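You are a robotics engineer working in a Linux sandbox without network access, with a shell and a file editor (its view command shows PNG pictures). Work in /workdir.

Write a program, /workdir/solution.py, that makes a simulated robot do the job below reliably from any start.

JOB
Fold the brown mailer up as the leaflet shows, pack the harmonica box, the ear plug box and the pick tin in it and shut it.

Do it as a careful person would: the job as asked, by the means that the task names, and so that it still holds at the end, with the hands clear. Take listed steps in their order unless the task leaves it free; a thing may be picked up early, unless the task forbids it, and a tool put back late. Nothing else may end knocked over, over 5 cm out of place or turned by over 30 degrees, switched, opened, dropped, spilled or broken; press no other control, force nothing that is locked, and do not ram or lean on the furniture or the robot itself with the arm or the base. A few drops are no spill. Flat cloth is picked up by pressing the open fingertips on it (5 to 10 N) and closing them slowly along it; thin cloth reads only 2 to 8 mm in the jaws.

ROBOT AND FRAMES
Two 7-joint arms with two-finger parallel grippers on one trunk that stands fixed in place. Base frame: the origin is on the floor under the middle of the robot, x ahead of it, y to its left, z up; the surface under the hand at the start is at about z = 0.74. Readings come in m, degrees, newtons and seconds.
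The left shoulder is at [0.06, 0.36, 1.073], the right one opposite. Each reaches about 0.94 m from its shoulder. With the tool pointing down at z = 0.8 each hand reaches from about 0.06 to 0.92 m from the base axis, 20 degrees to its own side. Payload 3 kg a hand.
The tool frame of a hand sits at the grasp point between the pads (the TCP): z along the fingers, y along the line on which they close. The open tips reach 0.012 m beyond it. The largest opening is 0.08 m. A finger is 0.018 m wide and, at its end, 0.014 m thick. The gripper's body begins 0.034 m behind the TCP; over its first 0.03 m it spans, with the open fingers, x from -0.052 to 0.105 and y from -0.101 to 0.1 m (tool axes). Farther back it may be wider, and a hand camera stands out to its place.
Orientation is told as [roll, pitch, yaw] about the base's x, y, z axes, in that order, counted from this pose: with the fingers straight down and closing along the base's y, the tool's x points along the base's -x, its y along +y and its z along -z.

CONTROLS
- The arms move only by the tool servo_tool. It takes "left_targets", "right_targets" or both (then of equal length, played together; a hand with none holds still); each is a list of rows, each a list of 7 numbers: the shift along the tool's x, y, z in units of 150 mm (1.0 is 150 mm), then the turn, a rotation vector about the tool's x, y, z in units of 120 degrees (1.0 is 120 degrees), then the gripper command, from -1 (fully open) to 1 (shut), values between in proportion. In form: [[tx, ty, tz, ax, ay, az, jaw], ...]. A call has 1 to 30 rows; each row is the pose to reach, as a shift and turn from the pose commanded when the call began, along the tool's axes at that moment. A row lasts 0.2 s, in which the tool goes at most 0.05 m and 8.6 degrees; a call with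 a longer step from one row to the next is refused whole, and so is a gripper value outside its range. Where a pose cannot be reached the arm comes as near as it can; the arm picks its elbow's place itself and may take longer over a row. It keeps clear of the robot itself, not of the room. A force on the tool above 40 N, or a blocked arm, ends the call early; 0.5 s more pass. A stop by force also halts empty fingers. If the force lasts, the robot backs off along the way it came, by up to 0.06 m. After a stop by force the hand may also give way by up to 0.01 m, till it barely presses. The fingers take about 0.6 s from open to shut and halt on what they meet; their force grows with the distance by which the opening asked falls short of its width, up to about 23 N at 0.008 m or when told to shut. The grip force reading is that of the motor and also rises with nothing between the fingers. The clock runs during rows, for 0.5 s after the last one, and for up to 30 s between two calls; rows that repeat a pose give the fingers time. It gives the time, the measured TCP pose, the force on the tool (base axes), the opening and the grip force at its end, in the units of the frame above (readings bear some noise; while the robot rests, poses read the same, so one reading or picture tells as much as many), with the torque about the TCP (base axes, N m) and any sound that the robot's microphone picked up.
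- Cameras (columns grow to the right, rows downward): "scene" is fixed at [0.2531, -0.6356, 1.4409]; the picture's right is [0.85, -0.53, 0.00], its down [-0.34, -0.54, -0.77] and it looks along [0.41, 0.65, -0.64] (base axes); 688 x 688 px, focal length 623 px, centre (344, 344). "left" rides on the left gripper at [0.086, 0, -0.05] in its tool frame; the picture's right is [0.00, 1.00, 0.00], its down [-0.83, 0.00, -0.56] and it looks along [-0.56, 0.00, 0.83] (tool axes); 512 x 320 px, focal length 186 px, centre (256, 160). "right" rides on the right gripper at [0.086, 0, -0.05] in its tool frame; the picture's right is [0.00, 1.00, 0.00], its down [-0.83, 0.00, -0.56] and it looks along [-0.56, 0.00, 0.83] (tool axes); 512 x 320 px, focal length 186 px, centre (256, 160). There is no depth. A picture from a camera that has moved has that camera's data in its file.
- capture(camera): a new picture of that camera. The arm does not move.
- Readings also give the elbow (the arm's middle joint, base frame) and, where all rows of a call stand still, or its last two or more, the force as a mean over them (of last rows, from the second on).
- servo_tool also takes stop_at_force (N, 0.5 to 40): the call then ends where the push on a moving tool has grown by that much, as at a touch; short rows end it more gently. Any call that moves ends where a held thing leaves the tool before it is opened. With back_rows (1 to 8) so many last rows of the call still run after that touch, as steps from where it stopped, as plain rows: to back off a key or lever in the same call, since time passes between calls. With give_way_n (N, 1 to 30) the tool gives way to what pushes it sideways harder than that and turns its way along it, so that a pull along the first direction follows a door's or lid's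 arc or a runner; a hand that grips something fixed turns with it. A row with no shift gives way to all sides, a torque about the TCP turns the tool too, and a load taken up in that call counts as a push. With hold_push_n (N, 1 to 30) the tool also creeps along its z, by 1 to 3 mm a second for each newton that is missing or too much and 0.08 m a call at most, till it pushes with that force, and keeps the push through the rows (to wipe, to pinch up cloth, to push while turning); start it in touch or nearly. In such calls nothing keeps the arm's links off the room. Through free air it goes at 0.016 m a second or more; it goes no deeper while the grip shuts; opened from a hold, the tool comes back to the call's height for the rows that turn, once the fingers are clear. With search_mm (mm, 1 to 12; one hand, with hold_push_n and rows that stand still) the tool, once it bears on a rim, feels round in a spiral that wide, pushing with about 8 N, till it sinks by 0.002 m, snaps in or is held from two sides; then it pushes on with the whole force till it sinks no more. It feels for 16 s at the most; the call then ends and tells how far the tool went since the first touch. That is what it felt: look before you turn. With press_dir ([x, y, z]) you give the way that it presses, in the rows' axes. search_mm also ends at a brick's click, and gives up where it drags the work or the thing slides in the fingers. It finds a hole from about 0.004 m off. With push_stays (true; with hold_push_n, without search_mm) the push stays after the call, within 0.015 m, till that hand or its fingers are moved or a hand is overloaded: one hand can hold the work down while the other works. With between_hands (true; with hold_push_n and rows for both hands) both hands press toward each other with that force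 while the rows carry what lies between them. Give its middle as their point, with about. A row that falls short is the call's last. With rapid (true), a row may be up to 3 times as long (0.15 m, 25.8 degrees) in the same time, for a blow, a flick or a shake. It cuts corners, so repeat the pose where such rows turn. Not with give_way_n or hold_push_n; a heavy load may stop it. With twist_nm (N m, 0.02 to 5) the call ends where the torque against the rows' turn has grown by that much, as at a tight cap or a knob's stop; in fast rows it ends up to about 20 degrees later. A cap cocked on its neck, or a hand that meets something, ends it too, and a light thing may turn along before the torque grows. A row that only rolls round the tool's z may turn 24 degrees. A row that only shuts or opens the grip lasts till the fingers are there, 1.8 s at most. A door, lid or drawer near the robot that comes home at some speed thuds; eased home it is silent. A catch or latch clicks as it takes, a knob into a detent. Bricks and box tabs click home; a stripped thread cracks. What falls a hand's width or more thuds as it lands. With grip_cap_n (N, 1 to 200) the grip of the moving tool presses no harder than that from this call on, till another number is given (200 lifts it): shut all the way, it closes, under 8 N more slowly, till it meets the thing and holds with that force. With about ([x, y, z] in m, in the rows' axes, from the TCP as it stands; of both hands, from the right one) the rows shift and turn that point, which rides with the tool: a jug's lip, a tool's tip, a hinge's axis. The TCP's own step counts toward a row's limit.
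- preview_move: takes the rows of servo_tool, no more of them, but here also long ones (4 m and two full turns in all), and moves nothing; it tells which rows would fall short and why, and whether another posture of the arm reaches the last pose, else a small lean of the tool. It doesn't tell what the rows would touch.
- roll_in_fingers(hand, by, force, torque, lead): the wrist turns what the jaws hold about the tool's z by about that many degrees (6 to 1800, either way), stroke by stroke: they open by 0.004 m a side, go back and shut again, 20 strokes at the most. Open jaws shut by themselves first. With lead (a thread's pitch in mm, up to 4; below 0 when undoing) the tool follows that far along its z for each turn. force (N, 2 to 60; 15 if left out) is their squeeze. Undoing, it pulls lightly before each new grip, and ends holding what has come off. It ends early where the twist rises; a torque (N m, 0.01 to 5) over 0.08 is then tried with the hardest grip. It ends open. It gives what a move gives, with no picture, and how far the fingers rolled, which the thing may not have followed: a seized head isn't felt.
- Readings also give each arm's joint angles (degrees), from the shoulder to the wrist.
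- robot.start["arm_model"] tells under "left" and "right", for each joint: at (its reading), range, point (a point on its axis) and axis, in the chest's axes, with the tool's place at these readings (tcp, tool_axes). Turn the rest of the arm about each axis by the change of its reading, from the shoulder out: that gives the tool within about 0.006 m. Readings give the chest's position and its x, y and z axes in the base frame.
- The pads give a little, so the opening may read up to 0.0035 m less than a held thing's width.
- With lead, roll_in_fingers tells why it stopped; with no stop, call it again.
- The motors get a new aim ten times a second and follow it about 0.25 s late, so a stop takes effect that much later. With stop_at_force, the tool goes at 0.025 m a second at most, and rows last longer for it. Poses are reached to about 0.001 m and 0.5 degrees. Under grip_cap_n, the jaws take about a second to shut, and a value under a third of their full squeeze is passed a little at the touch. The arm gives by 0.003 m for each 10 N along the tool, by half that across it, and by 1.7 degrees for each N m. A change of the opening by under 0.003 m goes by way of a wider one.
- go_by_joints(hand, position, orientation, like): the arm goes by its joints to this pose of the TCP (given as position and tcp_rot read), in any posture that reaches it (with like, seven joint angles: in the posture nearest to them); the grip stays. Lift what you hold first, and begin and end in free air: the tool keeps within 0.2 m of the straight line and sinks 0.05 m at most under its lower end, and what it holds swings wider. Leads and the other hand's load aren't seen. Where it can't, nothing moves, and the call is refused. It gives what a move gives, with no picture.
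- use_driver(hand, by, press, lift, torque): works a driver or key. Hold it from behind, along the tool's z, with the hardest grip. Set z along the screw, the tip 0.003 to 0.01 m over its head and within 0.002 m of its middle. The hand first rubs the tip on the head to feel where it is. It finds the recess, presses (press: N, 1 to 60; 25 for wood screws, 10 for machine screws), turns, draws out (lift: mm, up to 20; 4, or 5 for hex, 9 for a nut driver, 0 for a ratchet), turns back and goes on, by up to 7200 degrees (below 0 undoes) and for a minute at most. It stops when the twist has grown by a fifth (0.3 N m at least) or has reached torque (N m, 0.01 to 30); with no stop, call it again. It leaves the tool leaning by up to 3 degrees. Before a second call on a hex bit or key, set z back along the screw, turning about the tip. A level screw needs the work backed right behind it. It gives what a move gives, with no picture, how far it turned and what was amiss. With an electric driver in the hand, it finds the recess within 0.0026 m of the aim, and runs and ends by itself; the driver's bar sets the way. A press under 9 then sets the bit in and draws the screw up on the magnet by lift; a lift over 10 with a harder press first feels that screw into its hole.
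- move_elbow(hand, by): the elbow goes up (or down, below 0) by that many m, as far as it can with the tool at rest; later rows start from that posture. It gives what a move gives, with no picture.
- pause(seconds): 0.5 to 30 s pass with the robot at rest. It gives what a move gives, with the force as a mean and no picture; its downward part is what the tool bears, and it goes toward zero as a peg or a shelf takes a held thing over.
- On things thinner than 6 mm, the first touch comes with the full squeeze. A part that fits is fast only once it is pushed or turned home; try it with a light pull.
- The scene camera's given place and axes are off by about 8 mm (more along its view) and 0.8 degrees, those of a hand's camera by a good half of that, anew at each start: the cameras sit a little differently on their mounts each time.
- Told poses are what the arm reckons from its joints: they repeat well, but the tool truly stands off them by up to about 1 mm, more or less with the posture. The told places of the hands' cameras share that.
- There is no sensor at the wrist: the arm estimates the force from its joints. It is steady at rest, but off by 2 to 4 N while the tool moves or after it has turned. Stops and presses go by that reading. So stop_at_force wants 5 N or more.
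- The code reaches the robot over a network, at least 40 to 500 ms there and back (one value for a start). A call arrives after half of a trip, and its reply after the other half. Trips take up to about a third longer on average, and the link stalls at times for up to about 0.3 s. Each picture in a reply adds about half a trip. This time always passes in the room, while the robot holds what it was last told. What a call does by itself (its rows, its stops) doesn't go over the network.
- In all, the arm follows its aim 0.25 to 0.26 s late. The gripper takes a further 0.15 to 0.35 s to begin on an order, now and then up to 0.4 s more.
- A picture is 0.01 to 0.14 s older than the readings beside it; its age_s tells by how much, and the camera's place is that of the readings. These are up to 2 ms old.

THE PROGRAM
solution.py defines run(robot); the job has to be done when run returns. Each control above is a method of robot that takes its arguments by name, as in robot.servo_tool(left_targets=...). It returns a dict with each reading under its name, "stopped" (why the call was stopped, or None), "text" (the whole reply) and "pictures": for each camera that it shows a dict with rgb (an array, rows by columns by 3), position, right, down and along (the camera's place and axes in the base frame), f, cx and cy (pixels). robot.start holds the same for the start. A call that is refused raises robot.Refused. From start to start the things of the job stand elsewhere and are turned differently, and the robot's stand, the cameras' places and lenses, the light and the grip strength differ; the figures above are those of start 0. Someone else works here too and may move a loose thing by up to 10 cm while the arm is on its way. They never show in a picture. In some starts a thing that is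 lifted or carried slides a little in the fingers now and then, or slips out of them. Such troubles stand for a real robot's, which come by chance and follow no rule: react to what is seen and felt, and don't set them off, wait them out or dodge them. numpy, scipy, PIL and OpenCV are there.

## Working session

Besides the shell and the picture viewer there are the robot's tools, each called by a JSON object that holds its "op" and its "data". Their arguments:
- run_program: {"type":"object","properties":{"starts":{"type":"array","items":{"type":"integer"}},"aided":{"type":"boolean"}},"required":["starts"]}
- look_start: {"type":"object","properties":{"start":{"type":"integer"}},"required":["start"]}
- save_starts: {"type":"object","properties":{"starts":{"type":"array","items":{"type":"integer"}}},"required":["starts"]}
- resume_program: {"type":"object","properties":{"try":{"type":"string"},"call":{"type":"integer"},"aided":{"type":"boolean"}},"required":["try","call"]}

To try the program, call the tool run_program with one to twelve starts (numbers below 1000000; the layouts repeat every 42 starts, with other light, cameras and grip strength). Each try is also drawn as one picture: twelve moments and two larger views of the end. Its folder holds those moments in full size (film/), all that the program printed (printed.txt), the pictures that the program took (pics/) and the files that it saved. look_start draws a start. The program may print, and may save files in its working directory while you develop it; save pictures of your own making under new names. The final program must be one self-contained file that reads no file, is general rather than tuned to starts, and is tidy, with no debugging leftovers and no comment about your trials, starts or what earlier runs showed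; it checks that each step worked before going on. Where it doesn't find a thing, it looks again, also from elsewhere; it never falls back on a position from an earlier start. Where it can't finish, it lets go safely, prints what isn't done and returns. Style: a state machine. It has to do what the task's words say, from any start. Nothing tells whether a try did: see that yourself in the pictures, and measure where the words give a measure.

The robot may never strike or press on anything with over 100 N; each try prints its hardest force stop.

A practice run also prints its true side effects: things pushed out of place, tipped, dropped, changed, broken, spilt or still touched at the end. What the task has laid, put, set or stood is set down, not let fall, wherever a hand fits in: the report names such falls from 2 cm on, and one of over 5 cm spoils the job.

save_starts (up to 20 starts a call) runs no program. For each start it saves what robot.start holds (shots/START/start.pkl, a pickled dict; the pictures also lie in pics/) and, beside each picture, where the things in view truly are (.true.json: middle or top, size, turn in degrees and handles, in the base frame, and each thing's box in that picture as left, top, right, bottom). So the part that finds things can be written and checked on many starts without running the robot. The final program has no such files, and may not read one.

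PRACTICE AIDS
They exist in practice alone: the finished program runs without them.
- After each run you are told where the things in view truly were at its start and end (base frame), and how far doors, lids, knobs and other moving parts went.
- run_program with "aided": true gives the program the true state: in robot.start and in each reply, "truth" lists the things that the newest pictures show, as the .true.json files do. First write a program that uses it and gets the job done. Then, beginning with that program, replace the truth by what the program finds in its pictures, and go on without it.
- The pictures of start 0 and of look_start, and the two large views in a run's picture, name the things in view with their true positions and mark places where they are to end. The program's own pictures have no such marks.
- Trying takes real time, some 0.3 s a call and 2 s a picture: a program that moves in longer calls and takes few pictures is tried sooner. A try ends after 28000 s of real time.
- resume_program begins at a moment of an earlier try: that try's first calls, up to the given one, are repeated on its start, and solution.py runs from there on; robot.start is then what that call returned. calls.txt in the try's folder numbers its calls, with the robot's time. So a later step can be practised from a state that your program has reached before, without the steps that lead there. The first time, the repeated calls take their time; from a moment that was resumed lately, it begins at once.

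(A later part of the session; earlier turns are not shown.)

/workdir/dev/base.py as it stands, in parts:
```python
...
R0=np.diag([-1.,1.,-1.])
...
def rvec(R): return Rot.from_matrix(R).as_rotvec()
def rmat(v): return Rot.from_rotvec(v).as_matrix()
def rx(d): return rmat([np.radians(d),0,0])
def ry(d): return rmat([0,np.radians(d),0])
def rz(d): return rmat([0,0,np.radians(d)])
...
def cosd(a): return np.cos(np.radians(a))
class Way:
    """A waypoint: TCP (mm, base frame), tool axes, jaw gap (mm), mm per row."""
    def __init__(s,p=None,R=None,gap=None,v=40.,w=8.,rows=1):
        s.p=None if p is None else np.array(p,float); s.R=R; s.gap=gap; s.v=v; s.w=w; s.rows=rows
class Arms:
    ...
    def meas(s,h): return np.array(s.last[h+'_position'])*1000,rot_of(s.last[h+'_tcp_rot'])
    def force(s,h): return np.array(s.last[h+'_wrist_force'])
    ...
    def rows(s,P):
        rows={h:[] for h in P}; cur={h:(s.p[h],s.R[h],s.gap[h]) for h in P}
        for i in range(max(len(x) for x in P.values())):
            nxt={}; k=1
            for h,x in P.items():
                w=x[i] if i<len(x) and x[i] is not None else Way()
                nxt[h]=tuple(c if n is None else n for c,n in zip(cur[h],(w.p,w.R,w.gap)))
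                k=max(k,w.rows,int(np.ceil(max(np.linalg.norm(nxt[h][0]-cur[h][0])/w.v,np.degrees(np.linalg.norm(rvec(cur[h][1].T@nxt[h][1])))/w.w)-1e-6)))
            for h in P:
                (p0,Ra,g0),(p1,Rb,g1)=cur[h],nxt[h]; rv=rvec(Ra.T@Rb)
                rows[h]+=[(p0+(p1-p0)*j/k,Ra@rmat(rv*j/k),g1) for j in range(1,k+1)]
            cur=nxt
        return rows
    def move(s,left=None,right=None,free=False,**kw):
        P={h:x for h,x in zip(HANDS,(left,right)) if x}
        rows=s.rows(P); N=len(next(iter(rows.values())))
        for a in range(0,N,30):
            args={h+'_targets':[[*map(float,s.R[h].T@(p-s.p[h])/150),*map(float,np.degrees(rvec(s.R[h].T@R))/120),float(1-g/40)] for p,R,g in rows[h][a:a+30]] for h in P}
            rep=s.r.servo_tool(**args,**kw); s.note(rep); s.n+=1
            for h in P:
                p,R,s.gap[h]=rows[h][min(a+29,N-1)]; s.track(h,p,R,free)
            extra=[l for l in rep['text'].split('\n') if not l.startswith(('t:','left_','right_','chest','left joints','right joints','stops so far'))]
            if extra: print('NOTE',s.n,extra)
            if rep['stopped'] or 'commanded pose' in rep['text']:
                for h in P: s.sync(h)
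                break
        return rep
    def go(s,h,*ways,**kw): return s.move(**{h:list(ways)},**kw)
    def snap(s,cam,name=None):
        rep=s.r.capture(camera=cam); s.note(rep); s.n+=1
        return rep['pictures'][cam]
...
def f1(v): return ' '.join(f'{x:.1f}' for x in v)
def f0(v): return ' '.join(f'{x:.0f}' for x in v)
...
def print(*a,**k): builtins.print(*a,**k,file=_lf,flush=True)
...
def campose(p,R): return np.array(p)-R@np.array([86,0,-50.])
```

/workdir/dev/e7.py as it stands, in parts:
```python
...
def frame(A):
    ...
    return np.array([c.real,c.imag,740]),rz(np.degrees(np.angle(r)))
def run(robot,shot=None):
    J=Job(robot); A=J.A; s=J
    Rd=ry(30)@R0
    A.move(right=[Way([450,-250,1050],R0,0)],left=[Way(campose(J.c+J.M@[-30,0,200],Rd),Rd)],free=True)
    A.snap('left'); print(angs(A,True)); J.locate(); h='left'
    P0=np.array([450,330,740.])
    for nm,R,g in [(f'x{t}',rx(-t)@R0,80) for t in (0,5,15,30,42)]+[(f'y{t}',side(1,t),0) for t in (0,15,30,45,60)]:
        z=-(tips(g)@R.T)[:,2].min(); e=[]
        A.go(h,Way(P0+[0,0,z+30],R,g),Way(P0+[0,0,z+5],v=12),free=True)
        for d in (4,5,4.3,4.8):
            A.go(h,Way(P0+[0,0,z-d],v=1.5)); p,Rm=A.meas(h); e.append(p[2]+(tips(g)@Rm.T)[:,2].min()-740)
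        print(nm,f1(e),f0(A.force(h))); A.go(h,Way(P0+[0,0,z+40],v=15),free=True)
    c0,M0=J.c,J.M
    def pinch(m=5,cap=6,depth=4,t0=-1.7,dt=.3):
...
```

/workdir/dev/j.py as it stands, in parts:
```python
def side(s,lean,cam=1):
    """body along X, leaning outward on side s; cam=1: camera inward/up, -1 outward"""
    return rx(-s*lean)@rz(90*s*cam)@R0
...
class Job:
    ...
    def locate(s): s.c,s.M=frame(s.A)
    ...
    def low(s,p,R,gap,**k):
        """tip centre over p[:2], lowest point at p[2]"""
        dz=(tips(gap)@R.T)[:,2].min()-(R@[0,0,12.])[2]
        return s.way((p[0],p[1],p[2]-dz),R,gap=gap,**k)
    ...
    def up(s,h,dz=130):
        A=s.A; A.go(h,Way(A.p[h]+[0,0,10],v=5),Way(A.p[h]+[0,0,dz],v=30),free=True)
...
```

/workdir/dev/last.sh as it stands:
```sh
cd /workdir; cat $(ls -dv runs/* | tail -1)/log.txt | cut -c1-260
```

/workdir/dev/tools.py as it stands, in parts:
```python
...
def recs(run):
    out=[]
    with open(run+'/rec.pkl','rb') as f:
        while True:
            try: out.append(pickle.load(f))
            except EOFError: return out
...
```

```bash
/workdir/dev/last.sh | grep -v "^[0-9]* hold"
```

```text
FW=-0 BW=-0 LID=-0 LFE=-0 LBE=0 RFE=-0 RBE=0 LO=-0 LT=0 RO=-0 RT=0 | 610 136 741 y-1 t0
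NOTE 4 ['stopped in row 5 (left hand): the force on the tool passed its limit at 40 N (the readings are from after the stop); the commanded pose is now the measured one']
x0 0.4 0.2 0.2 0.1 -6 -4 24
x5 -0.2 -0.2 -0.2 -0.2 -2 -4 14
x15 0.1 0.1 0.1 0.1 -3 -2 16
x30 0.1 0.0 0.0 0.0 -4 -2 16
x42 -0.2 -0.4 -0.4 -0.4 -3 -2 20
NOTE 34 ['stopped in row 5 (left hand): the force on the tool passed its limit at 40 N (the readings are from after the stop); the commanded pose is now the measured one']
y0 0.3 0.1 0.1 0.1 -3 0 15
y15 0.3 0.3 0.3 0.3 -6 -0 18
y30 0.3 0.3 0.3 0.3 -4 -0 19
y45 0.3 0.3 0.3 0.3 -6 1 20
y60 0.5 0.4 0.4 0.4 -8 -0 22
{}NOTE 63 ['left hand out of reach, approached as far as the arm can: row 23 (row 23: joint 5, 6, 7 at its end (1 is at the shoulder); short by 0.01 m and 9.0 degrees)']
NOTE 66 ['left hand out of reach, approached as far as the arm can: row 9 (row 9: joint 5, 6, 7 at its end (1 is at the shoulder); short by 0.003 m and 1.0 degrees)']
  g=0.0 dx=0.1 -> g=0.0 dx=0.1 FW=-0.0
NOTE 68 ['left hand out of reach, approached as far as the arm can: row 3 (row 3: joint 5, 6, 7 at its end (1 is at the shoulder); short by 0.006 m and 1.0 degrees)']
{'m': 9}NOTE 69 ['left hand out of reach, approached as far as the arm can: row 1 (row 1: joint 5, 6, 7 at its end (1 is at the shoulder); short by 0.017 m and 1.0 degrees)']
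NOTE 72 ['left hand out of reach, approached as far as the arm can: row 10 (row 10: joint 5, 6, 7 at its end (1 is at the shoulder); short by 0.003 m and 1.0 degrees)']
  g=0.0 dx=16.5 -> g=0.0 dx=16.1 FW=-0.1
NOTE 74 ['left hand out of reach, approached as far as the arm can: row 3 (row 3: joint 5, 6, 7 at its end (1 is at the shoulder); short by 0.006 m and 1.0 degrees)']
NOTE 75 ['left hand out of reach, approached as far as the arm can: row 1 (row 1: joint 5, 6, 7 at its end (1 is at the shoulder); short by 0.032 m and 1.0 degrees)']
NOTE 77 ['left hand out of reach, approached as far as the arm can: row 2 (row 2: joint 5, 6, 7 at its end (1 is at the shoulder); short by 0.004 m and 1.0 degrees)']
77 drag t=113 L e[-72.9 38.3 4.7] F[1 1 8] w79 ::  | 622 138 742 y-3 t0 
{'m': 2}NOTE 82 ['left hand out of reach, approached as far as the arm can: row 16 (row 16: joint 5, 6 at its end (1 is at the shoulder); short by 0.004 m and 4.0 degrees)']
  g=79.2 dx=0.0 -> g=58.0 dx=-3.3 FW=-0.0
{'cap': 8}NOTE 85 ['left hand out of reach, approached as far as the arm can: row 1 (row 1: joint 5, 7 at its end (1 is at the shoulder); short by 0.014 m and 2.0 degrees)']
  g=0.0 dx=0.0 -> g=0.0 dx=0.0 FW=0.0
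NOTE 90 ['left hand out of reach, approached as far as the arm can: row 3 (row 3: joint 5, 6 at its end (1 is at the shoulder); short by 0.006 m and 1.0 degrees)']
NOTE 91 ['left hand out of reach, approached as far as the arm can: row 1 (row 1: joint 5, 6 at its end (1 is at the shoulder); short by 0.032 m and 1.0 degrees)']
NOTE 93 ['left hand out of reach, approached as far as the arm can: row 3 (row 3: joint 5, 6, 7 at its end (1 is at the shoulder); short by 0.003 m and 1.0 degrees)']
93 drag t=152 L e[-125.7 65.4 4.8] F[0 0 12] w80 ::  | 618 139 742 y-3 t0 
{'cap': 8, 'm': 9}  g=49.2 dx=0.0 -> g=8.0 dx=0.0 FW=0.0
NOTE 100 ['left hand out of reach, approached as far as the arm can: row 3 (row 3: joint 5, 6 at its end (1 is at the shoulder); short by 0.005 m and 1.0 degrees)']
{'cap': 8, 'm': 2}NOTE 102 ['stopped in row 4 (left hand): the force on the tool passed its limit at 41 N (the readings are from after the stop); the commanded pose is now the measured one']
NOTE 104 ['left hand out of reach, approached as far as the arm can: row 2 (row 2: joint 5, 6, 7 at its end (1 is at the shoulder); short by 0.023 m and 2.0 degrees)']
  g=0.0 dx=0.0 -> g=0.0 dx=0.3 FW=-0.0
NOTE 105 ['stopped in row 1 (left hand): the force on the tool passed its limit at 40 N (the readings are from after the stop); the commanded pose is now the measured one']
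NOTE 106 ['left hand out of reach, approached as far as the arm can: row 3 (row 3: joint 5, 6, 7 at its end (1 is at the shoulder); short by 0.005 m and 1.0 degrees)']
NOTE 107 ['left hand out of reach, approached as far as the arm can: row 1 (row 1: joint 5, 6, 7 at its end (1 is at the shoulder); short by 0.034 m and 0.0 degrees)']
NOTE 108 ['left hand out of reach, approached as far as the arm can: row 5 (row 5: joint 5, 6, 7 at its end (1 is at the shoulder); short by 0.005 m and 1.0 degrees)']
NOTE 109 ['left hand out of reach, approached as far as the arm can: row 2 (row 2: joint 5, 6, 7 at its end (1 is at the shoulder); short by 0.005 m and 1.0 degrees)']
109 drag t=184 L e[-116.1 62.2 2.4] F[-8 0 5] w78 ::  | 663 127 742 y-6 t0 
{'cap': 4}NOTE 114 ['left hand out of reach, approached as far as the arm can: row 11 (row 11: joint 5, 6 at its end (1 is at the shoulder); short by 0.003 m and 1.0 degrees)']
  g=73.2 dx=-0.5 -> g=40.8 dx=-0.5 FW=-0.0
NOTE 117 ['left hand out of reach, approached as far as the arm can: row 3 (row 3: joint 5, 6 at its end (1 is at the shoulder); short by 0.032 m and 1.0 degrees)']
NOTE 118 ['left hand out of reach, approached as far as the arm can: row 4 (row 4: joint 5, 6 at its end (1 is at the shoulder); short by 0.004 m and 1.0 degrees)']
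NOTE 119 ['left hand out of reach, approached as far as the arm can: row 7 (row 7: joint 5, 7 at its end (1 is at the shoulder); short by 0.005 m and 1.0 degrees)']
119 drag t=206 L e[-95.7 56.3 55.4] F[-1 1 2] w80 ::  | 662 135 742 y-8 t0 
{'t0': -1.2}NOTE 124 ['left hand out of reach, approached as far as the arm can: row 13 (row 13: joint 5, 6 at its end (1 is at the shoulder); short by 0.003 m and 4.0 degrees)']
  g=0.0 dx=0.0 -> g=0.0 dx=0.0 FW=-0.1
NOTE 126 ['left hand out of reach, approached as far as the arm can: row 3 (row 3: joint 5, 6 at its end (1 is at the shoulder); short by 0.006 m and 1.0 degrees)']
NOTE 127 ['left hand out of reach, approached as far as the arm can: row 1 (row 1: joint 5, 6 at its end (1 is at the shoulder); short by 0.034 m and 1.0 degrees)']
NOTE 128 ['left hand out of reach, approached as far as the arm can: row 6 (row 6: joint 5, 6 at its end (1 is at the shoulder); short by 0.004 m and 1.0 degrees)']
129 drag t=228 L e[-132.2 79.7 28.1] F[-2 1 1] w80 ::  | 662 135 742 y-8 t0 
{'t0': -0.7}NOTE 134 ['left hand out of reach, approached as far as the arm can: row 12 (row 12: joint 5, 6 at its end (1 is at the shoulder); short by 0.002 m and 3.0 degrees)']
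  g=0.0 dx=0.0 -> g=0.0 dx=0.0 FW=-0.1
NOTE 136 ['left hand out of reach, approached as far as the arm can: row 3 (row 3: joint 5, 6 at its end (1 is at the shoulder); short by 0.006 m and 1.0 degrees)']
NOTE 137 ['left hand out of reach, approached as far as the arm can: row 1 (row 1: joint 5, 6 at its end (1 is at the shoulder); short by 0.031 m and 1.0 degrees)']
NOTE 138 ['left hand out of reach, approached as far as the arm can: row 8 (row 8: joint 5, 6 at its end (1 is at the shoulder); short by 0.004 m and 1.0 degrees)']
139 drag t=250 L e[-161.5 96.2 19.2] F[-2 -0 2] w80 ::  | 662 135 742 y-8 t0 
{'t0': -0.7, 'm': 9}NOTE 144 ['left hand out of reach, approached as far as the arm can: row 12 (row 12: joint 5, 6 at its end (1 is at the shoulder); short by 0.002 m and 3.0 degrees)']
  g=0.0 dx=0.0 -> g=0.0 dx=0.0 FW=-0.1
NOTE 146 ['left hand out of reach, approached as far as the arm can: row 3 (row 3: joint 5, 6 at its end (1 is at the shoulder); short by 0.006 m and 1.0 degrees)']
NOTE 147 ['left hand out of reach, approached as far as the arm can: row 1 (row 1: joint 5, 6 at its end (1 is at the shoulder); short by 0.026 m and 0.0 degrees)']
149 drag t=273 L e[-190.4 110.0 9.5] F[0 0 2] w80 ::  | 662 135 742 y-8 t0 
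{'t0': -2.5}NOTE 154 ['left hand out of reach, approached as far as the arm can: row 19 (row 19: joint 5, 6 at its end (1 is at the shoulder); short by 0.003 m and 4.0 degrees)']
  g=0.0 dx=0.0 -> g=0.0 dx=0.0 FW=-0.1
NOTE 156 ['left hand out of reach, approached as far as the arm can: row 3 (row 3: joint 5, 6 at its end (1 is at the shoulder); short by 0.006 m and 1.0 degrees)']
NOTE 157 ['left hand out of reach, approached as far as the arm can: row 1 (row 1: joint 5, 6 at its end (1 is at the shoulder); short by 0.036 m and 0.0 degrees)']
159 drag t=298 L e[-211.1 120.8 6.6] F[1 -2 6] w80 ::  | 662 135 742 y-8 t0 
{'depth': 3}NOTE 164 ['left hand out of reach, approached as far as the arm can: row 16 (row 16: joint 5, 6 at its end (1 is at the shoulder); short by 0.003 m and 4.0 degrees)']
  g=0.0 dx=0.0 -> g=0.0 dx=0.0 FW=-0.1
NOTE 166 ['left hand out of reach, approached as far as the arm can: row 3 (row 3: joint 5, 6 at its end (1 is at the shoulder); short by 0.006 m and 1.0 degrees)']
NOTE 167 ['left hand out of reach, approached as far as the arm can: row 1 (row 1: joint 5, 6 at its end (1 is at the shoulder); short by 0.032 m and 0.0 degrees)']
NOTE 168 ['stopped in row 6 (left hand): the force on the tool passed its limit at 40 N (the readings are from after the stop); the commanded pose is now the measured one']
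NOTE 169 ['left hand out of reach, approached as far as the arm can: row 12 (row 12: joint 5, 6 at its end (1 is at the shoulder); short by 0.007 m and 1.0 degrees)']
NOTE 170 ['left hand out of reach, approached as far as the arm can: row 5 (row 5: joint 5, 6 at its end (1 is at the shoulder); short by 0.007 m and 1.0 degrees)']
170 drag t=326 L e[-149.5 101.6 4.7] F[-8 8 12] w78 ::  | 662 135 742 y-8 t0 
NOTE 171 ['left hand out of reach, approached as far as the arm can: row 3 (row 3: joint 5, 6 at its end (1 is at the shoulder); short by 0.011 m and 1.0 degrees)']
{'depth': 5}NOTE 172 ['left hand out of reach, approached as far as the arm can: row 1 (row 1: joint 5, 6 at its end (1 is at the shoulder); short by 0.021 m and 1.0 degrees)']
NOTE 173 ['left hand out of reach, approached as far as the arm can: row 7 (row 7: joint 5, 6 at its end (1 is at the shoulder); short by 0.005 m and 1.0 degrees)']
NOTE 175 ['left hand out of reach, approached as far as the arm can: row 6 (row 6: joint 5, 6 at its end (1 is at the shoulder); short by 0.003 m and 2.0 degrees)']
  g=0.0 dx=0.0 -> g=0.0 dx=0.0 FW=-0.1
NOTE 177 ['left hand out of reach, approached as far as the arm can: row 3 (row 3: joint 5, 6 at its end (1 is at the shoulder); short by 0.006 m and 1.0 degrees)']
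NOTE 178 ['left hand out of reach, approached as far as the arm can: row 1 (row 1: joint 5, 6 at its end (1 is at the shoulder); short by 0.029 m and 0.0 degrees)']
NOTE 179 ['left hand out of reach, approached as far as the arm can: row 5 (row 5: joint 5, 6 at its end (1 is at the shoulder); short by 0.005 m and 1.0 degrees)']
NOTE 180 ['left hand out of reach, approached as far as the arm can: row 7 (row 7: joint 5, 7 at its end (1 is at the shoulder); short by 0.006 m and 1.0 degrees)']
180 drag t=344 L e[-133.5 81.6 10.7] F[1 -0 0] w79 ::  | 662 135 742 y-8 t0 
{'dt': 1}NOTE 185 ['left hand out of reach, approached as far as the arm can: row 6 (row 6: joint 5, 6 at its end (1 is at the shoulder); short by 0.004 m and 4.0 degrees)']
  g=0.0 dx=0.0 -> g=0.0 dx=0.0 FW=-0.1
NOTE 187 ['left hand out of reach, approached as far as the arm can: row 3 (row 3: joint 5, 6 at its end (1 is at the shoulder); short by 0.006 m and 1.0 degrees)']
NOTE 188 ['left hand out of reach, approached as far as the arm can: row 1 (row 1: joint 5, 6 at its end (1 is at the shoulder); short by 0.022 m and 1.0 degrees)']
NOTE 189 ['left hand out of reach, approached as far as the arm can: row 6 (row 6: joint 5, 6 at its end (1 is at the shoulder); short by 0.005 m and 1.0 degrees)']
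NOTE 190 ['left hand out of reach, approached as far as the arm can: row 11 (row 11: joint 5, 7 at its end (1 is at the shoulder); short by 0.006 m and 1.0 degrees)']
190 drag t=366 L e[-148.0 90.7 7.2] F[-1 1 2] w80 ::  | 662 135 742 y-8 t0 
NOTE 192 ['left hand out of reach, approached as far as the arm can: row 1 (row 1: joint 5, 6 at its end (1 is at the shoulder); short by 0.006 m and 0.0 degrees)']
NOTE 193 ['left hand out of reach, approached as far as the arm can: row 2 (row 2: joint 5, 6 at its end (1 is at the shoulder); short by 0.008 m and 8.0 degrees)']
NOTE 194 ['left hand out of reach, approached as far as the arm can: row 5 (row 5: joint 5, 6 at its end (1 is at the shoulder); short by 0.004 m and 1.0 degrees)']
NOTE 195 ['right hand out of reach, approached as far as the arm can: row 9 (row 9: the arm would meet the other arm; short by 0.008 m and 0.0 degrees)']
xface -10 {} FW=-0.1 dx=0.0 -1 -0 0 -1 1 2
NOTE 201 ['left hand out of reach, approached as far as the arm can: row 1 (row 1: joint 5, 6 at its end (1 is at the shoulder); short by 0.031 m and 2.0 degrees)']
NOTE 202 ['left hand out of reach, approached as far as the arm can: row 5 (row 5: joint 5, 6 at its end (1 is at the shoulder); short by 0.004 m and 1.0 degrees)']
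NOTE 203 ['left hand out of reach, approached as far as the arm can: row 9 (row 9: the arm would meet the other arm; short by 0.007 m and 1.0 degrees)']
xface -10 {'d': 1}NOTE 204 ['right hand out of reach, approached as far as the arm can: row 1 (row 1: the arm would meet the other arm; short by 0.013 m and 0.0 degrees)']
NOTE 205 ['right hand out of reach, approached as far as the arm can: row 8 (row 8: the arm would meet the other arm; short by 0.004 m and 0.0 degrees)']
 FW=-0.1 dx=0.0 -2 -18 2 1 18 2
NOTE 208 ['left hand out of reach, approached as far as the arm can: row 1 (row 1: joint 5, 6 at its end (1 is at the shoulder); short by 0.018 m and 1.0 degrees)']
NOTE 210 ['left hand out of reach, approached as far as the arm can: row 4 (row 4: the arm would meet the other arm; short by 0.007 m and 1.0 degrees)']
xface -10 {'d': -1, 'k': 1}NOTE 211 ['right hand out of reach, approached as far as the arm can: row 1 (row 1: the arm would meet the other arm; short by 0.011 m and 0.0 degrees)']
NOTE 212 ['right hand out of reach, approached as far as the arm can: row 8 (row 8: the arm would meet the other arm; short by 0.004 m and 0.0 degrees)']
 FW=-0.1 dx=0.0 3 -24 10 -5 24 -6
NOTE 215 ['left hand out of reach, approached as far as the arm can: row 1 (row 1: joint 5, 6 at its end (1 is at the shoulder); short by 0.024 m and 2.0 degrees)']
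NOTE 217 ['left hand out of reach, approached as far as the arm can: row 4 (row 4: the arm would meet the other arm; short by 0.005 m and 1.0 degrees)', 'stopped in row 4 (left hand): the force on the tool passed its limit at 42 N (the readings are from after 
xface -10 {'d': 5, 'k': 0.5}NOTE 219 ['stopped in row 16 (right hand): the force on the tool passed its limit at 40 N (the readings are from after the stop) (hand on the other arm); the commanded pose is now the measured one']
 FW=-0.1 dx=0.0 -0 -1 0 1 1 2
NOTE 220 ['right hand out of reach, approached as far as the arm can: row 4 (row 4: the arm would meet the other arm; short by 0.008 m and 2.0 degrees)']
NOTE 221 ['stopped in row 3 (right hand): the force on the tool passed its limit at 40 N (the readings are from after the stop) (hand on the other arm); the commanded pose is now the measured one']
NOTE 222 ['left hand out of reach, approached as far as the arm can: row 2 (row 2: joint 5, 6 at its end (1 is at the shoulder); short by 0.015 m and 6.0 degrees)']
NOTE 224 ['stopped in row 7 (right hand): the force on the tool passed its limit at 40 N (the readings are from after the stop) (hand on the other arm); the commanded pose is now the measured one']
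xface -3 {}NOTE 226 ['stopped in row 19 (right hand): the force on the tool passed its limit at 41 N (the readings are from after the stop) (hand on the other arm); the commanded pose is now the measured one']
 FW=-0.2 dx=-0.2 -1 0 -1 0 2 2
NOTE 227 ['right hand out of reach, approached as far as the arm can: row 4 (row 4: the arm would meet the other arm; short by 0.003 m and 1.0 degrees)']
NOTE 229 ['left hand out of reach, approached as far as the arm can: row 1 (row 1: joint 5, 6 at its end (1 is at the shoulder); short by 0.005 m and 2.0 degrees)']
NOTE 231 ['left hand out of reach, approached as far as the arm can: row 2 (row 2: the arm would meet the other arm; short by 0.005 m and 1.0 degrees)', 'stopped in row 2 (left hand): the force on the tool passed its limit at 40 N (the readings are from after 
xface -3 {'d': 1}NOTE 233 ['stopped in row 10 (right hand): the force on the tool passed its limit at 40 N (the readings are from after the stop) (hand on the other arm); the commanded pose is now the measured one']
 FW=-0.1 dx=-0.2 -2 -3 5 -0 3 1
NOTE 236 ['left hand out of reach, approached as far as the arm can: row 1 (row 1: joint 5, 6 at its end (1 is at the shoulder); short by 0.011 m and 4.0 degrees)', 'stopped in row 2 (left hand): the force on the tool passed its limit at 40 N (the readings are
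NOTE 237 ['left hand out of reach, approached as far as the arm can: row 4 (row 4: joint 5, 6 at its end (1 is at the shoulder); short by 0.004 m and 2.0 degrees)']
NOTE 238 ['left hand out of reach, approached as far as the arm can: row 2 (row 2: joint 5, 6 at its end (1 is at the shoulder); short by 0.004 m and 1.0 degrees)']
NOTE 239 ['left hand out of reach, approached as far as the arm can: row 3 (row 3: joint 5, 6 at its end (1 is at the shoulder); short by 0.005 m and 2.0 degrees)']
NOTE 240 ['stopped in row 9 (left hand): the force on the tool passed its limit at 40 N (the readings are from after the stop) (hand on the other arm); the commanded pose is now the measured one']
xface -3 {'d': -1, 'k': 1}NOTE 241 ['stopped in row 3 (right hand): the force on the tool passed its limit at 40 N (the readings are from after the stop); the commanded pose is now the measured one']
NOTE 242 ['stopped in row 25 (right hand): the force on the tool passed its limit at 41 N (the readings are from after the stop) (hand on the other arm); the commanded pose is now the measured one']
 FW=-0.1 dx=-0.4 -1 -0 0 -2 0 1
NOTE 245 ['left hand out of reach, approached as far as the arm can: row 1 (row 1: joint 5, 6 at its end (1 is at the shoulder); short by 0.004 m and 2.0 degrees)']
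NOTE 247 ['stopped in row 3 (left hand): the force on the tool passed its limit at 40 N (the readings are from after the stop) (hand on the other arm); the commanded pose is now the measured one']
xface -3 {'d': 5, 'k': 0.5}NOTE 248 ['stopped in row 3 (right hand): the force on the tool passed its limit at 40 N (the readings are from after the stop); the commanded pose is now the measured one']
 FW=-0.1 dx=0.0 -3 -23 4 1 22 -3
NOTE 253 ['left hand out of reach, approached as far as the arm can: row 1 (row 1: joint 5, 6 at its end (1 is at the shoulder); short by 0.009 m and 4.0 degrees)']
NOTE 255 ['stopped in row 3 (left hand): the force on the tool passed its limit at 41 N (the readings are from after the stop) (hand on the other arm); the commanded pose is now the measured one']
xface 0 {} FW=-0.1 dx=0.8 -6 -16 2 3 18 0
NOTE 260 ['left hand out of reach, approached as far as the arm can: row 1 (row 1: joint 5, 6 at its end (1 is at the shoulder); short by 0.011 m and 5.0 degrees)']
NOTE 262 ['left hand out of reach, approached as far as the arm can: row 7 (row 7: the arm would meet the other arm; short by 0.004 m and 1.0 degrees)', 'stopped in row 7 (left hand): the force on the tool passed its limit at 41 N (the readings are from after 
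xface 0 {'d': 1}NOTE 263 ['stopped in row 3 (right hand): the force on the tool passed its limit at 40 N (the readings are from after the stop); the commanded pose is now the measured one']
 FW=-0.2 dx=-0.1 -5 -28 -3 2 29 5
NOTE 267 ['left hand out of reach, approached as far as the arm can: row 1 (row 1: joint 5, 6 at its end (1 is at the shoulder); short by 0.009 m and 4.0 degrees)']
NOTE 269 ['stopped in row 3 (left hand): the force on the tool passed its limit at 44 N (the readings are from after the stop) (hand on the other arm); the commanded pose is now the measured one']
xface 0 {'d': -1, 'k': 1}NOTE 270 ['stopped in row 3 (right hand): the force on the tool passed its limit at 40 N (the readings are from after the stop) (hand on the other arm); the commanded pose is now the measured one']
 FW=-0.1 dx=-0.1 -8 -24 -2 6 25 4
NOTE 274 ['left hand out of reach, approached as far as the arm can: row 1 (row 1: joint 5, 6 at its end (1 is at the shoulder); short by 0.011 m and 5.0 degrees)']
NOTE 276 ['left hand out of reach, approached as far as the arm can: row 3 (row 3: the arm would meet the other arm; short by 0.004 m and 1.0 degrees)']
xface 0 {'d': 5, 'k': 0.5}NOTE 277 ['right hand out of reach, approached as far as the arm can: row 2 (row 2: the arm would meet the other arm; short by 0.006 m and 0.0 degrees)', 'stopped in row 2 (left hand): the force on the tool passed its limit at 45 N (t
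NOTE 278 ['right hand out of reach, approached as far as the arm can: row 20 (row 20: the arm would meet the other arm; short by 0.004 m and 0.0 degrees)']
 FW=-0.1 dx=0.0 -3 -26 6 -0 25 -2
NOTE 282 ['left hand out of reach, approached as far as the arm can: row 1 (row 1: joint 5, 6 at its end (1 is at the shoulder); short by 0.022 m and 2.0 degrees)']
NOTE 284 ['left hand out of reach, approached as far as the arm can: row 3 (row 3: the arm would meet the other arm; short by 0.004 m and 1.0 degrees)']
xface 4 {}NOTE 285 ['right hand out of reach, approached as far as the arm can: row 2 (row 2: the arm would meet the other arm; short by 0.012 m and 0.0 degrees)']
NOTE 286 ['right hand out of reach, approached as far as the arm can: row 3 (row 3: the arm would meet the other arm; short by 0.003 m and 0.0 degrees)']
 FW=-0.1 dx=0.0 11 -16 -9 -13 16 11
NOTE 289 ['left hand out of reach, approached as far as the arm can: row 1 (row 1: joint 5, 6 at its end (1 is at the shoulder); short by 0.022 m and 2.0 degrees)']
NOTE 291 ['left hand out of reach, approached as far as the arm can: row 3 (row 3: the arm would meet the other arm; short by 0.007 m and 1.0 degrees)']
xface 4 {'d': 1}NOTE 292 ['right hand out of reach, approached as far as the arm can: row 3 (row 3: the arm would meet the other arm; short by 0.015 m and 0.0 degrees)']
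NOTE 293 ['right hand out of reach, approached as far as the arm can: row 3 (row 3: the arm would meet the other arm; short by 0.004 m and 0.0 degrees)']
 FW=-0.1 dx=0.0 17 -18 -5 -20 18 7
NOTE 294 ['stopped in row 3 (left hand): the force on the tool passed its limit at 40 N (the readings are from after the stop) (hand on the other arm); the commanded pose is now the measured one']
NOTE 295 ['left hand out of reach, approached as far as the arm can: row 1 (row 1: joint 6 at its end (1 is at the shoulder); short by 0.005 m and 0.0 degrees)']
NOTE 296 ['left hand out of reach, approached as far as the arm can: row 1 (row 1: joint 6 at its end (1 is at the shoulder); short by 0.017 m and 8.0 degrees)']
NOTE 297 ['left hand out of reach, approached as far as the arm can: row 2 (row 2: joint 6 at its end (1 is at the shoulder); short by 0.006 m and 2.0 degrees)']
NOTE 299 ['left hand out of reach, approached as far as the arm can: row 3 (row 3: the arm would meet the other arm; short by 0.003 m and 1.0 degrees)']
xface 4 {'d': -1, 'k': 1}NOTE 300 ['right hand out of reach, approached as far as the arm can: row 1 (row 1: the arm would meet the other arm; short by 0.015 m and 4.0 degrees)']
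NOTE 301 ['right hand out of reach, approached as far as the arm can: row 3 (row 3: the arm would meet the other arm; short by 0.004 m and 0.0 degrees)']
 FW=-0.1 dx=0.0 2 -10 -5 -4 9 7
NOTE 303 ['left hand out of reach, approached as far as the arm can: row 3 (row 3: the arm would meet the other arm; short by 0.005 m and 0.0 degrees)']
NOTE 304 ['left hand out of reach, approached as far as the arm can: row 1 (row 1: joint 5, 6 at its end (1 is at the shoulder); short by 0.031 m and 3.0 degrees)']
NOTE 306 ['left hand out of reach, approached as far as the arm can: row 2 (row 2: the arm would meet the other arm; short by 0.004 m and 1.0 degrees)']
xface 4 {'d': 5, 'k': 0.5}NOTE 307 ['right hand out of reach, approached as far as the arm can: row 3 (row 3: the arm would meet the other arm; short by 0.015 m and 0.0 degrees)']
NOTE 308 ['right hand out of reach, approached as far as the arm can: row 3 (row 3: the arm would meet the other arm; short by 0.004 m and 0.0 degrees)']
 FW=-0.1 dx=0.0 15 -16 -13 -18 17 14
NOTE 309 ['stopped in row 4 (left hand): the force on the tool passed its limit at 47 N (the readings are from after the stop) (hand on the other arm); the commanded pose is now the measured one']
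NOTE 310 ['left hand out of reach, approached as far as the arm can: row 1 (row 1: joint 5, 6 at its end (1 is at the shoulder); short by 0.005 m and 0.0 degrees)']
NOTE 311 ['left hand out of reach, approached as far as the arm can: row 1 (row 1: joint 5, 6 at its end (1 is at the shoulder); short by 0.02 m and 7.0 degrees)']
NOTE 312 ['left hand out of reach, approached as far as the arm can: row 2 (row 2: joint 5, 6 at its end (1 is at the shoulder); short by 0.006 m and 2.0 degrees)']
NOTE 313 ['left hand out of reach, approached as far as the arm can: row 1 (row 1: the arm would meet the other arm; short by 0.005 m and 1.0 degrees)']
xface 10 {}NOTE 314 ['right hand out of reach, approached as far as the arm can: row 1 (row 1: the arm would meet the other arm; short by 0.015 m and 4.0 degrees)']
NOTE 315 ['right hand out of reach, approached as far as the arm can: row 5 (row 5: the arm would meet the other arm; short by 0.004 m and 1.0 degrees)']
 FW=-0.1 dx=0.0 -5 -4 -12 3 4 14
NOTE 318 ['left hand out of reach, approached as far as the arm can: row 1 (row 1: joint 5, 6 at its end (1 is at the shoulder); short by 0.005 m and 0.0 degrees)']
NOTE 319 ['left hand out of reach, approached as far as the arm can: row 1 (row 1: joint 5, 6 at its end (1 is at the shoulder); short by 0.034 m and 3.0 degrees)']
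NOTE 321 ['left hand out of reach, approached as far as the arm can: row 4 (row 4: the arm would meet the other arm; short by 0.007 m and 1.0 degrees)']
xface 10 {'d': 1}NOTE 322 ['stopped in row 2 (left hand): the force on the tool passed its limit at 41 N (the readings are from after the stop) (hand on the other arm); the commanded pose is now the measured one']
NOTE 323 ['right hand out of reach, approached as far as the arm can: row 5 (row 5: the arm would meet the other arm; short by 0.004 m and 1.0 degrees)']
NOTE 324 ['right hand out of reach, approached as far as the arm can: row 3 (row 3: the arm would meet the other arm; short by 0.004 m and 1.0 degrees)']
 FW=-0.1 dx=0.0 -2 -1 2 -0 1 2
NOTE 326 ['left hand out of reach, approached as far as the arm can: row 1 (row 1: the arm would meet the other arm; short by 0.004 m and 0.0 degrees)']
NOTE 327 ['left hand out of reach, approached as far as the arm can: row 1 (row 1: joint 5, 6 at its end (1 is at the shoulder); short by 0.03 m and 3.0 degrees)']
NOTE 329 ['left hand out of reach, approached as far as the arm can: row 2 (row 2: the arm would meet the other arm; short by 0.005 m and 1.0 degrees)']
xface 10 {'d': -1, 'k': 1}NOTE 330 ['right hand out of reach, approached as far as the arm can: row 3 (row 3: the arm would meet the other arm; short by 0.012 m and 0.0 degrees)']
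NOTE 331 ['right hand out of reach, approached as far as the arm can: row 4 (row 4: the arm would meet the other arm; short by 0.004 m and 0.0 degrees)']
 FW=-0.1 dx=0.0 8 -9 -8 -9 10 11
NOTE 332 ['stopped in row 4 (left hand): the force on the tool passed its limit at 40 N (the readings are from after the stop) (hand on the other arm); the commanded pose is now the measured one']
NOTE 333 ['left hand out of reach, approached as far as the arm can: row 1 (row 1: joint 6 at its end (1 is at the shoulder); short by 0.005 m and 0.0 degrees)']
NOTE 334 ['left hand out of reach, approached as far as the arm can: row 1 (row 1: joint 6 at its end (1 is at the shoulder); short by 0.029 m and 7.0 degrees)']
NOTE 335 ['left hand out of reach, approached as far as the arm can: row 2 (row 2: joint 6 at its end (1 is at the shoulder); short by 0.006 m and 2.0 degrees)']
NOTE 336 ['left hand out of reach, approached as far as the arm can: row 1 (row 1: joint 6 at its end (1 is at the shoulder); short by 0.005 m and 1.0 degrees)']
xface 10 {'d': 5, 'k': 0.5}NOTE 337 ['right hand out of reach, approached as far as the arm can: row 1 (row 1: the arm would meet the other arm; short by 0.017 m and 5.0 degrees)']
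NOTE 338 ['right hand out of reach, approached as far as the arm can: row 3 (row 3: the arm would meet the other arm; short by 0.004 m and 1.0 degrees)']
NOTE 339 ['right hand out of reach, approached as far as the arm can: row 3 (row 3: the arm would meet the other arm; short by 0.004 m and 1.0 degrees)']
 FW=-0.1 dx=0.0 -1 -3 -0 -4 4 4
NOTE 340 ['right hand out of reach, approached as far as the arm can: row 1 (row 1: the arm would meet the other arm; short by 0.006 m and 0.0 degrees)']
NOTE 341 ['left hand out of reach, approached as far as the arm can: row 1 (row 1: joint 6 at its end (1 is at the shoulder); short by 0.005 m and 0.0 degrees)']
NOTE 342 ['left hand out of reach, approached as far as the arm can: row 1 (row 1: joint 6 at its end (1 is at the shoulder); short by 0.03 m and 6.0 degrees)']
NOTE 343 ['left hand out of reach, approached as far as the arm can: row 2 (row 2: joint 6 at its end (1 is at the shoulder); short by 0.006 m and 2.0 degrees)']
NOTE 344 ['left hand out of reach, approached as far as the arm can: row 1 (row 1: joint 6 at its end (1 is at the shoulder); short by 0.005 m and 1.0 degrees)']
```

```bash
cd /workdir && echo 'cd /workdir; cat $(ls -dv runs/* | tail -1)/log.txt | cut -c1-200 | tail -n ${1:-60}' > dev/last.sh && python3 -c "
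import sys; sys.path.insert(0,'dev')
from tools import *
R=recs('runs/015_start7')
m=R[0][2]['arm_model']
for h in m:
    print(h,m[h]['range'])
print(m['left']['point'],m['left']['axis'],m['left']['at'],m['left']['tcp'])
for i in (1,3,27,33,39,45,51,57,62,63,64,68,69):
    print(i,R[i][2]['left_joint angles'],R[i][2]['left_position'],R[i][2]['left_tcp_rot'],R[i][2]['left_elbow'])
"

```

```text
left [[-164.0, 164.0], [-99.0, 99.0], [-164.0, 164.0], [6.0, 174.0], [-164.0, 164.0], [-33.0, 179.0], [-209.0, 119.0]]
right [[-164.0, 164.0], [-99.0, 99.0], [-164.0, 164.0], [6.0, 174.0], [-164.0, 164.0], [-33.0, 179.0], [-209.0, 119.0]]
[[0.06, 0.36, 0.0], [0.06, 0.36, 0.0], [0.0055, 0.3682, 0.3112], [0.0842, 0.3477, 0.3255], [0.4404, 0.2586, 0.1861], [0.4404, 0.2586, 0.1861], [0.5258, 0.2377, 0.0791]] [[0.0, 0.0, -1.0], [0.1489, 0.9889, 0.0], [0.1724, -0.0259, -0.9847], [0.2493, 0.9683, 0.0181], [-0.8155, 0.1998, 0.5432], [0.2378, 0.9713, -0.0002], [0.0008, 0.0001, 1.0]] [8.56, -10.04, 5.97, 132.89, 1.25, 57.14, 13.77] [0.5257, 0.2377, -0.0209]
1 [12.3, 44.2, 8.3, 83.6, 3.9, 81.2, 18.0] [0.6299, 0.1354, 0.8545] [0.1, 30.2, -0.1] [0.3299, 0.289, 1.2431]
3 [3.1, 20.7, 0.8, 154.5, -1.9, 4.9, 5.8] [0.4495, 0.3299, 0.7568] [-0.1, 0.1, 0.1] [0.2479, 0.349, 1.3401]
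27 [-47.2, 23.2, 37.9, 147.6, 53.2, 34.6, -60.2] [0.4502, 0.3298, 0.7892] [-41.9, 0.2, 0.1] [0.2229, 0.4609, 1.338]
33 [18.3, 21.4, -7.4, 153.3, 28.5, 5.8, 73.0] [0.4498, 0.3288, 0.7567] [-0.3, 0.1, 90.0] [0.245, 0.3099, 1.3371]
39 [0.0, 20.6, 6.6, 149.5, 56.6, 15.2, 40.5] [0.4501, 0.3303, 0.7589] [0.1, 15.0, 89.8] [0.2481, 0.3501, 1.34]
45 [-7.4, 21.5, 6.5, 146.5, 66.7, 30.1, 24.9] [0.4505, 0.3304, 0.76] [0.0, 29.9, 90.0] [0.2521, 0.375, 1.337]
51 [-13.8, 25.2, 4.8, 143.0, 68.5, 46.3, 17.1] [0.45, 0.3299, 0.7597] [0.3, 45.1, 90.5] [0.2639, 0.4031, 1.3241]
57 [-19.8, 31.5, 3.8, 138.1, 67.5, 61.6, 11.8] [0.4502, 0.3299, 0.7588] [-0.5, 59.9, 89.6] [0.2829, 0.4352, 1.3]
62 [-19.9, 25.3, 3.5, 140.9, 66.0, 63.5, 15.1] [0.4499, 0.3301, 0.7935] [-0.4, 60.1, 89.7] [0.2589, 0.426, 1.3229]
63 [16.9, 41.3, 9.1, 103.3, 164.9, -31.2, 117.9] [0.5201, 0.1765, 0.7817] [5.8, 0.2, -98.2] [0.3139, 0.269, 1.2571]
64 [16.7, 44.1, 9.2, 101.0, 164.5, -31.3, 117.7] [0.5243, 0.1763, 0.7665] [5.1, 0.3, -98.3] [0.3229, 0.2679, 1.2429]
68 [16.3, 44.6, 9.6, 99.9, 164.6, -32.6, 117.9] [0.526, 0.1763, 0.768] [4.4, 0.4, -97.8] [0.3251, 0.268, 1.241]
69 [16.1, 43.2, 9.6, 102.3, 164.7, -31.2, 117.9] [0.5191, 0.1784, 0.7691] [4.8, 0.0, -97.8] [0.321, 0.2699, 1.2479]
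```

```bash
cd /workdir && python3 - <<'EOF'
s=open('dev/base.py').read()
s=s.replace("class Way:","""MID_YAW={'left':-65.,'right':80.}
def split(h,R):
    z=-R[:,2]; a=np.cross([0,0,1],z); n=np.linalg.norm(a); tilt=a/n*np.arctan2(n,z[2]) if n>1e-9 else a
    Z=rmat(-tilt)@R@R0; yaw=np.degrees(np.arctan2(Z[1,0],Z[0,0]))
    return np.array([*np.degrees(tilt[:2]),(yaw-MID_YAW[h]+180)%360-180+MID_YAW[h]])
def join(o): return rmat(np.radians([o[0],o[1],0]))@rz(o[2])@R0
class Way:""")
s=s.replace("np.degrees(np.linalg.norm(rvec(cur[h][1].T@nxt[h][1])))/w.w","turn(h,cur[h][1],nxt[h][1])/w.w")
s=s.replace("; rv=rvec(Ra.T@Rb)","; oa,ob=split(h,Ra),split(h,Rb)").replace("Ra@rmat(rv*j/k)","join(oa+(ob-oa)*j/k)")
s=s.replace("class Way:","""def turn(h,Ra,Rb):
    oa,ob=split(h,Ra),split(h,Rb); Rs=[join(oa+(ob-oa)*u) for u in np.linspace(0,1,5)]
    return 4*max(np.degrees(np.linalg.norm(rvec(a.T@b))) for a,b in zip(Rs,Rs[1:]))
class Way:""")
s=s.replace("            if extra: print('NOTE',s.n,extra)\n","            if extra: print('NOTE',s.n,[e.replace('out of reach, approached as far as the arm can','OOR')[:90] for e in extra])\n            if 'out of reach' in rep['text'] or 'other arm' in rep['text']: raise SystemExit\n")
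open('dev/base.py','w').write(s)
s=open('dev/e7.py').read()
a=s.index("    P0=np.array"); b=s.index("    c0,M0=")
open('dev/e7.py','w').write(s[:a]+s[b:])
EOF
cat dev/base.py dev/j.py dev/e7.py > solution.py
```

```text
(no output)
```

{"op": "run_program", "data": {"starts": [7], "aided": true}}

```text
start 7: the program ran to its end; ended at 262 s after 102 calls; force stops 1, the hardest at 40 N; side effects: mailer is still touched; picture: runs/016_start7/film.png
truly, at the start (base frame, m): brown mailer middle [0.61, 0.136, 0.741], turned -91.0 degrees; harmonica box middle [0.559, -0.185, 0.751], turned -11.0 degrees; brown mailer inside top [0.614, 0.136, 0.743], turned -91.0 degrees; ear plug box middle [0.47, -0.102, 0.749], turned 80.0 degrees; pick tin middle [0.672, -0.17, 0.748], turned -82.0 degrees; brown mailer left front ear middle [0.527, 0.243, 0.741], turned to -0.0 degrees (shut 90.0, open 0.0); folded blue baby shirt middle [0.595, -0.345, 0.77], turned -89.0 degrees; brown mailer left outer wall middle [0.612, 0.261, 0.741], turned to -0.0 degrees (shut 90.0, open 0.0); brown mailer front wall middle [0.525, 0.137, 0.741], turned to -0.0 degrees (shut 90.0, open 0.0); brown mailer left wall top middle [0.612, 0.301, 0.741], turned to 0.0 degrees (shut 90.0, open 0.0); folded grey baby shirt middle [0.603, -0.342, 0.75], turned -91.0 degrees; mailer leaflet middle [0.825, -0.285, 0.873], turned -89.0 degrees; brown mailer left inner wall middle [0.612, 0.34, 0.741], turned to 0.0 degrees (shut 90.0, open 0.0); brown mailer left back ear middle [0.695, 0.242, 0.741], turned to 0.0 degrees (shut 90.0, open 0.0); brown mailer back wall middle [0.696, 0.135, 0.741], turned to -0.0 degrees (shut 90.0, open 0.0); brown mailer right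 inner wall middle [0.609, -0.068, 0.741], turned to 0.0 degrees (shut 90.0, open 0.0)
truly, at the end (base frame, m): brown mailer middle [0.619, 0.13, 0.741], turned -91.0 degrees; harmonica box middle [0.559, -0.185, 0.751], turned -11.0 degrees; brown mailer inside top [0.623, 0.13, 0.743], turned -91.0 degrees; ear plug box middle [0.47, -0.102, 0.749], turned 80.0 degrees; pick tin middle [0.672, -0.17, 0.748], turned -82.0 degrees; brown mailer back wall middle [0.705, 0.128, 0.742], turned to 0.0 degrees (shut 90.0, open 0.0); brown mailer right back ear middle [0.701, 0.022, 0.742], turned to 0.3 degrees (shut 90.0, open 0.0); brown mailer right outer wall middle [0.617, 0.005, 0.742], turned to 0.0 degrees (shut 90.0, open 0.0); brown mailer front wall middle [0.534, 0.131, 0.742], turned to 0.1 degrees (shut 90.0, open 0.0); brown mailer right front ear middle [0.533, 0.025, 0.742], turned to 0.1 degrees (shut 90.0, open 0.0); brown mailer right wall top middle [0.616, -0.035, 0.742], turned to 0.0 degrees (shut 90.0, open 0.0); brown mailer lid middle [0.789, 0.127, 0.742], turned to -0.0 degrees (shut 90.0, open 0.0); brown mailer left back ear middle [0.705, 0.235, 0.742], turned to 0.0 degrees (shut 90.0, open 0.0); brown mailer left outer wall middle [0.621, 0.255, 0.742], turned to 0.0 degrees (shut 90.0, open 0.0); brown mailer right lid wing middle [0.786, 0.023, 0.742], turned to 0.2 degrees (shut 90.0, open 0.0); brown mailer left front ear middle [0.537, 0.238, 0.742], turned to 0.1 degrees (shut 90.0, open 0.0)
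truly, parts that move: brown mailer left front ear turns from 90 (shut) to 0 (open) degrees: -0 at the start, -0 to 0.1 on the way, 0.1 at the end; brown mailer left outer wall turns from 90 (shut) to 0 (open) degrees: -0 at the start, -0 to 0.2 on the way, 0 at the end; brown mailer front wall turns from 90 (shut) to 0 (open) degrees: -0 at the start, -0 to 10.4 on the way, 0.1 at the end; brown mailer left wall top turns from 90 (shut) to 0 (open) degrees: 0 at the start, 0 to 0 on the way, -0 at the end; brown mailer left inner wall turns from 90 (shut) to 0 (open) degrees: 0 at the start, 0 to 0 on the way, 0 at the end; brown mailer left back ear turns from 90 (shut) to 0 (open) degrees: 0 at the start, 0 to 0.1 on the way, 0 at the end; brown mailer back wall turns from 90 (shut) to 0 (open) degrees: -0 at the start, -0.1 to -0 on the way, 0 at the end; brown mailer right inner wall turns from 90 (shut) to 0 (open) degrees: 0 at the start, 0 to 0 on the way, 0 at the end
```

```bash
/workdir/dev/last.sh 70 | grep -v "^[0-9]* hold"
```

```text
FW=-0 BW=-0 LID=-0 LFE=-0 LBE=0 RFE=-0 RBE=0 LO=-0 LT=0 RO=-0 RT=0 | 610 136 741 y-1 t0
{}  g=72.4 dx=-1.1 -> g=71.2 dx=-0.1 FW=9.6
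{'m': 9}  g=67.2 dx=-3.1 -> g=56.8 dx=-4.1 FW=0.3
{'m': 2}  g=76.0 dx=0.0 -> g=74.8 dx=0.6 FW=10.4
{'cap': 8}  g=70.4 dx=-1.3 -> g=67.2 dx=2.0 FW=9.7
29 drag t=75 L e[1.6 -0.6 4.0] F[-0 -6 11] w80 ::  | 617 134 741 y-2 t0 
{'cap': 8, 'm': 9}  g=60.4 dx=0.5 -> g=45.6 dx=-2.9 FW=0.3
39 drag t=98 L e[2.3 -0.5 4.0] F[3 -4 11] w79 ::  | 619 135 741 y-1 t0 
{'cap': 8, 'm': 2}  g=73.6 dx=-0.1 -> g=70.8 dx=2.9 FW=9.9
49 drag t=122 L e[2.1 -0.4 4.0] F[0 -5 13] w79 ::  | 619 135 741 y-1 t0 
{'cap': 4}  g=70.4 dx=-1.0 -> g=48.0 dx=-6.1 FW=0.1
{'t0': -1.2}  g=73.2 dx=-0.9 -> g=52.4 dx=-7.0 FW=0.0
{'t0': -0.7}  g=72.4 dx=-1.0 -> g=49.2 dx=-7.8 FW=0.2
{'t0': -0.7, 'm': 9}  g=68.8 dx=-2.3 -> g=50.4 dx=-8.1 FW=0.6
{'t0': -2.5}  g=70.4 dx=-2.0 -> g=68.8 dx=1.0 FW=9.9
{'depth': 3}  g=68.0 dx=-0.3 -> g=57.2 dx=-1.3 FW=0.1
{'depth': 5}NOTE 90 ['stopped in row 3 (left hand): the force on the tool passed its limit at 40 N (the readings']
  g=71.2 dx=-1.0 -> g=74.0 dx=1.2 FW=0.1
{'dt': 1}  g=71.2 dx=-1.3 -> g=70.4 dx=0.4 FW=10.3
NOTE 102 ['right hand OOR: row 10 (row 10: the arm would meet the other arm; short by 0.042 m and 0.0']
```

```bash
cd /workdir && python3 - <<'EOF'
s=open('dev/e7.py').read()
open('dev/j.py','a').write(s[:s.index('def run(')])
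EOF
cat > dev/e8.py <<'EOF'
def run(robot,shot=None):
    J=Job(robot); A=J.A; s=J
    Rd=ry(30)@R0
    A.move(right=[Way([450,-250,1050],R0,0)],left=[Way(campose(J.c+J.M@[-30,0,200],Rd),Rd)],free=True)
    A.snap('left'); J.locate(); h='left'
    def test(nm,R,g,depth=4,v=4,at=(0,0),z=3):
        J.locate(); A.go(h,s.low((*at,z+30),R,g),s.low((*at,z+6),R,g,v=15),free=True); F0=A.force(h)
        A.go(h,s.low((*at,z-depth),R,g,v=1.2)); o=f'{nm} N={A.force(h)[2]-F0[2]:.0f}'
        for d in ((-30,0),(0,0),(0,30),(0,0)):
            A.go(h,s.low((at[0]+d[0],at[1]+d[1],z-depth),R,g,v=v)); o+=f' | d[{f0((frame(A)[0]-J.c)[:2])}] F[{f0(A.force(h)-F0)}] e[{f1(A.meas(h)[0]-A.p[h])}]'
        print(o); J.up(h,30)
    test('table',R0,80,at=(-130,190),z=0)
    test('open',R0,80); test('shut',R0,0); test('open light',R0,80,depth=2); test('open fast',R0,80,v=12); test('open slow',R0,80,v=1.5)
    test('tilt y',ry(15)@R0,80); test('tilt x',rx(-15)@R0,80); test('tilt y45',side(1,45),80,depth=2.5)
EOF
cat dev/base.py dev/j.py dev/e8.py > solution.py
```

```text
(no output)
```

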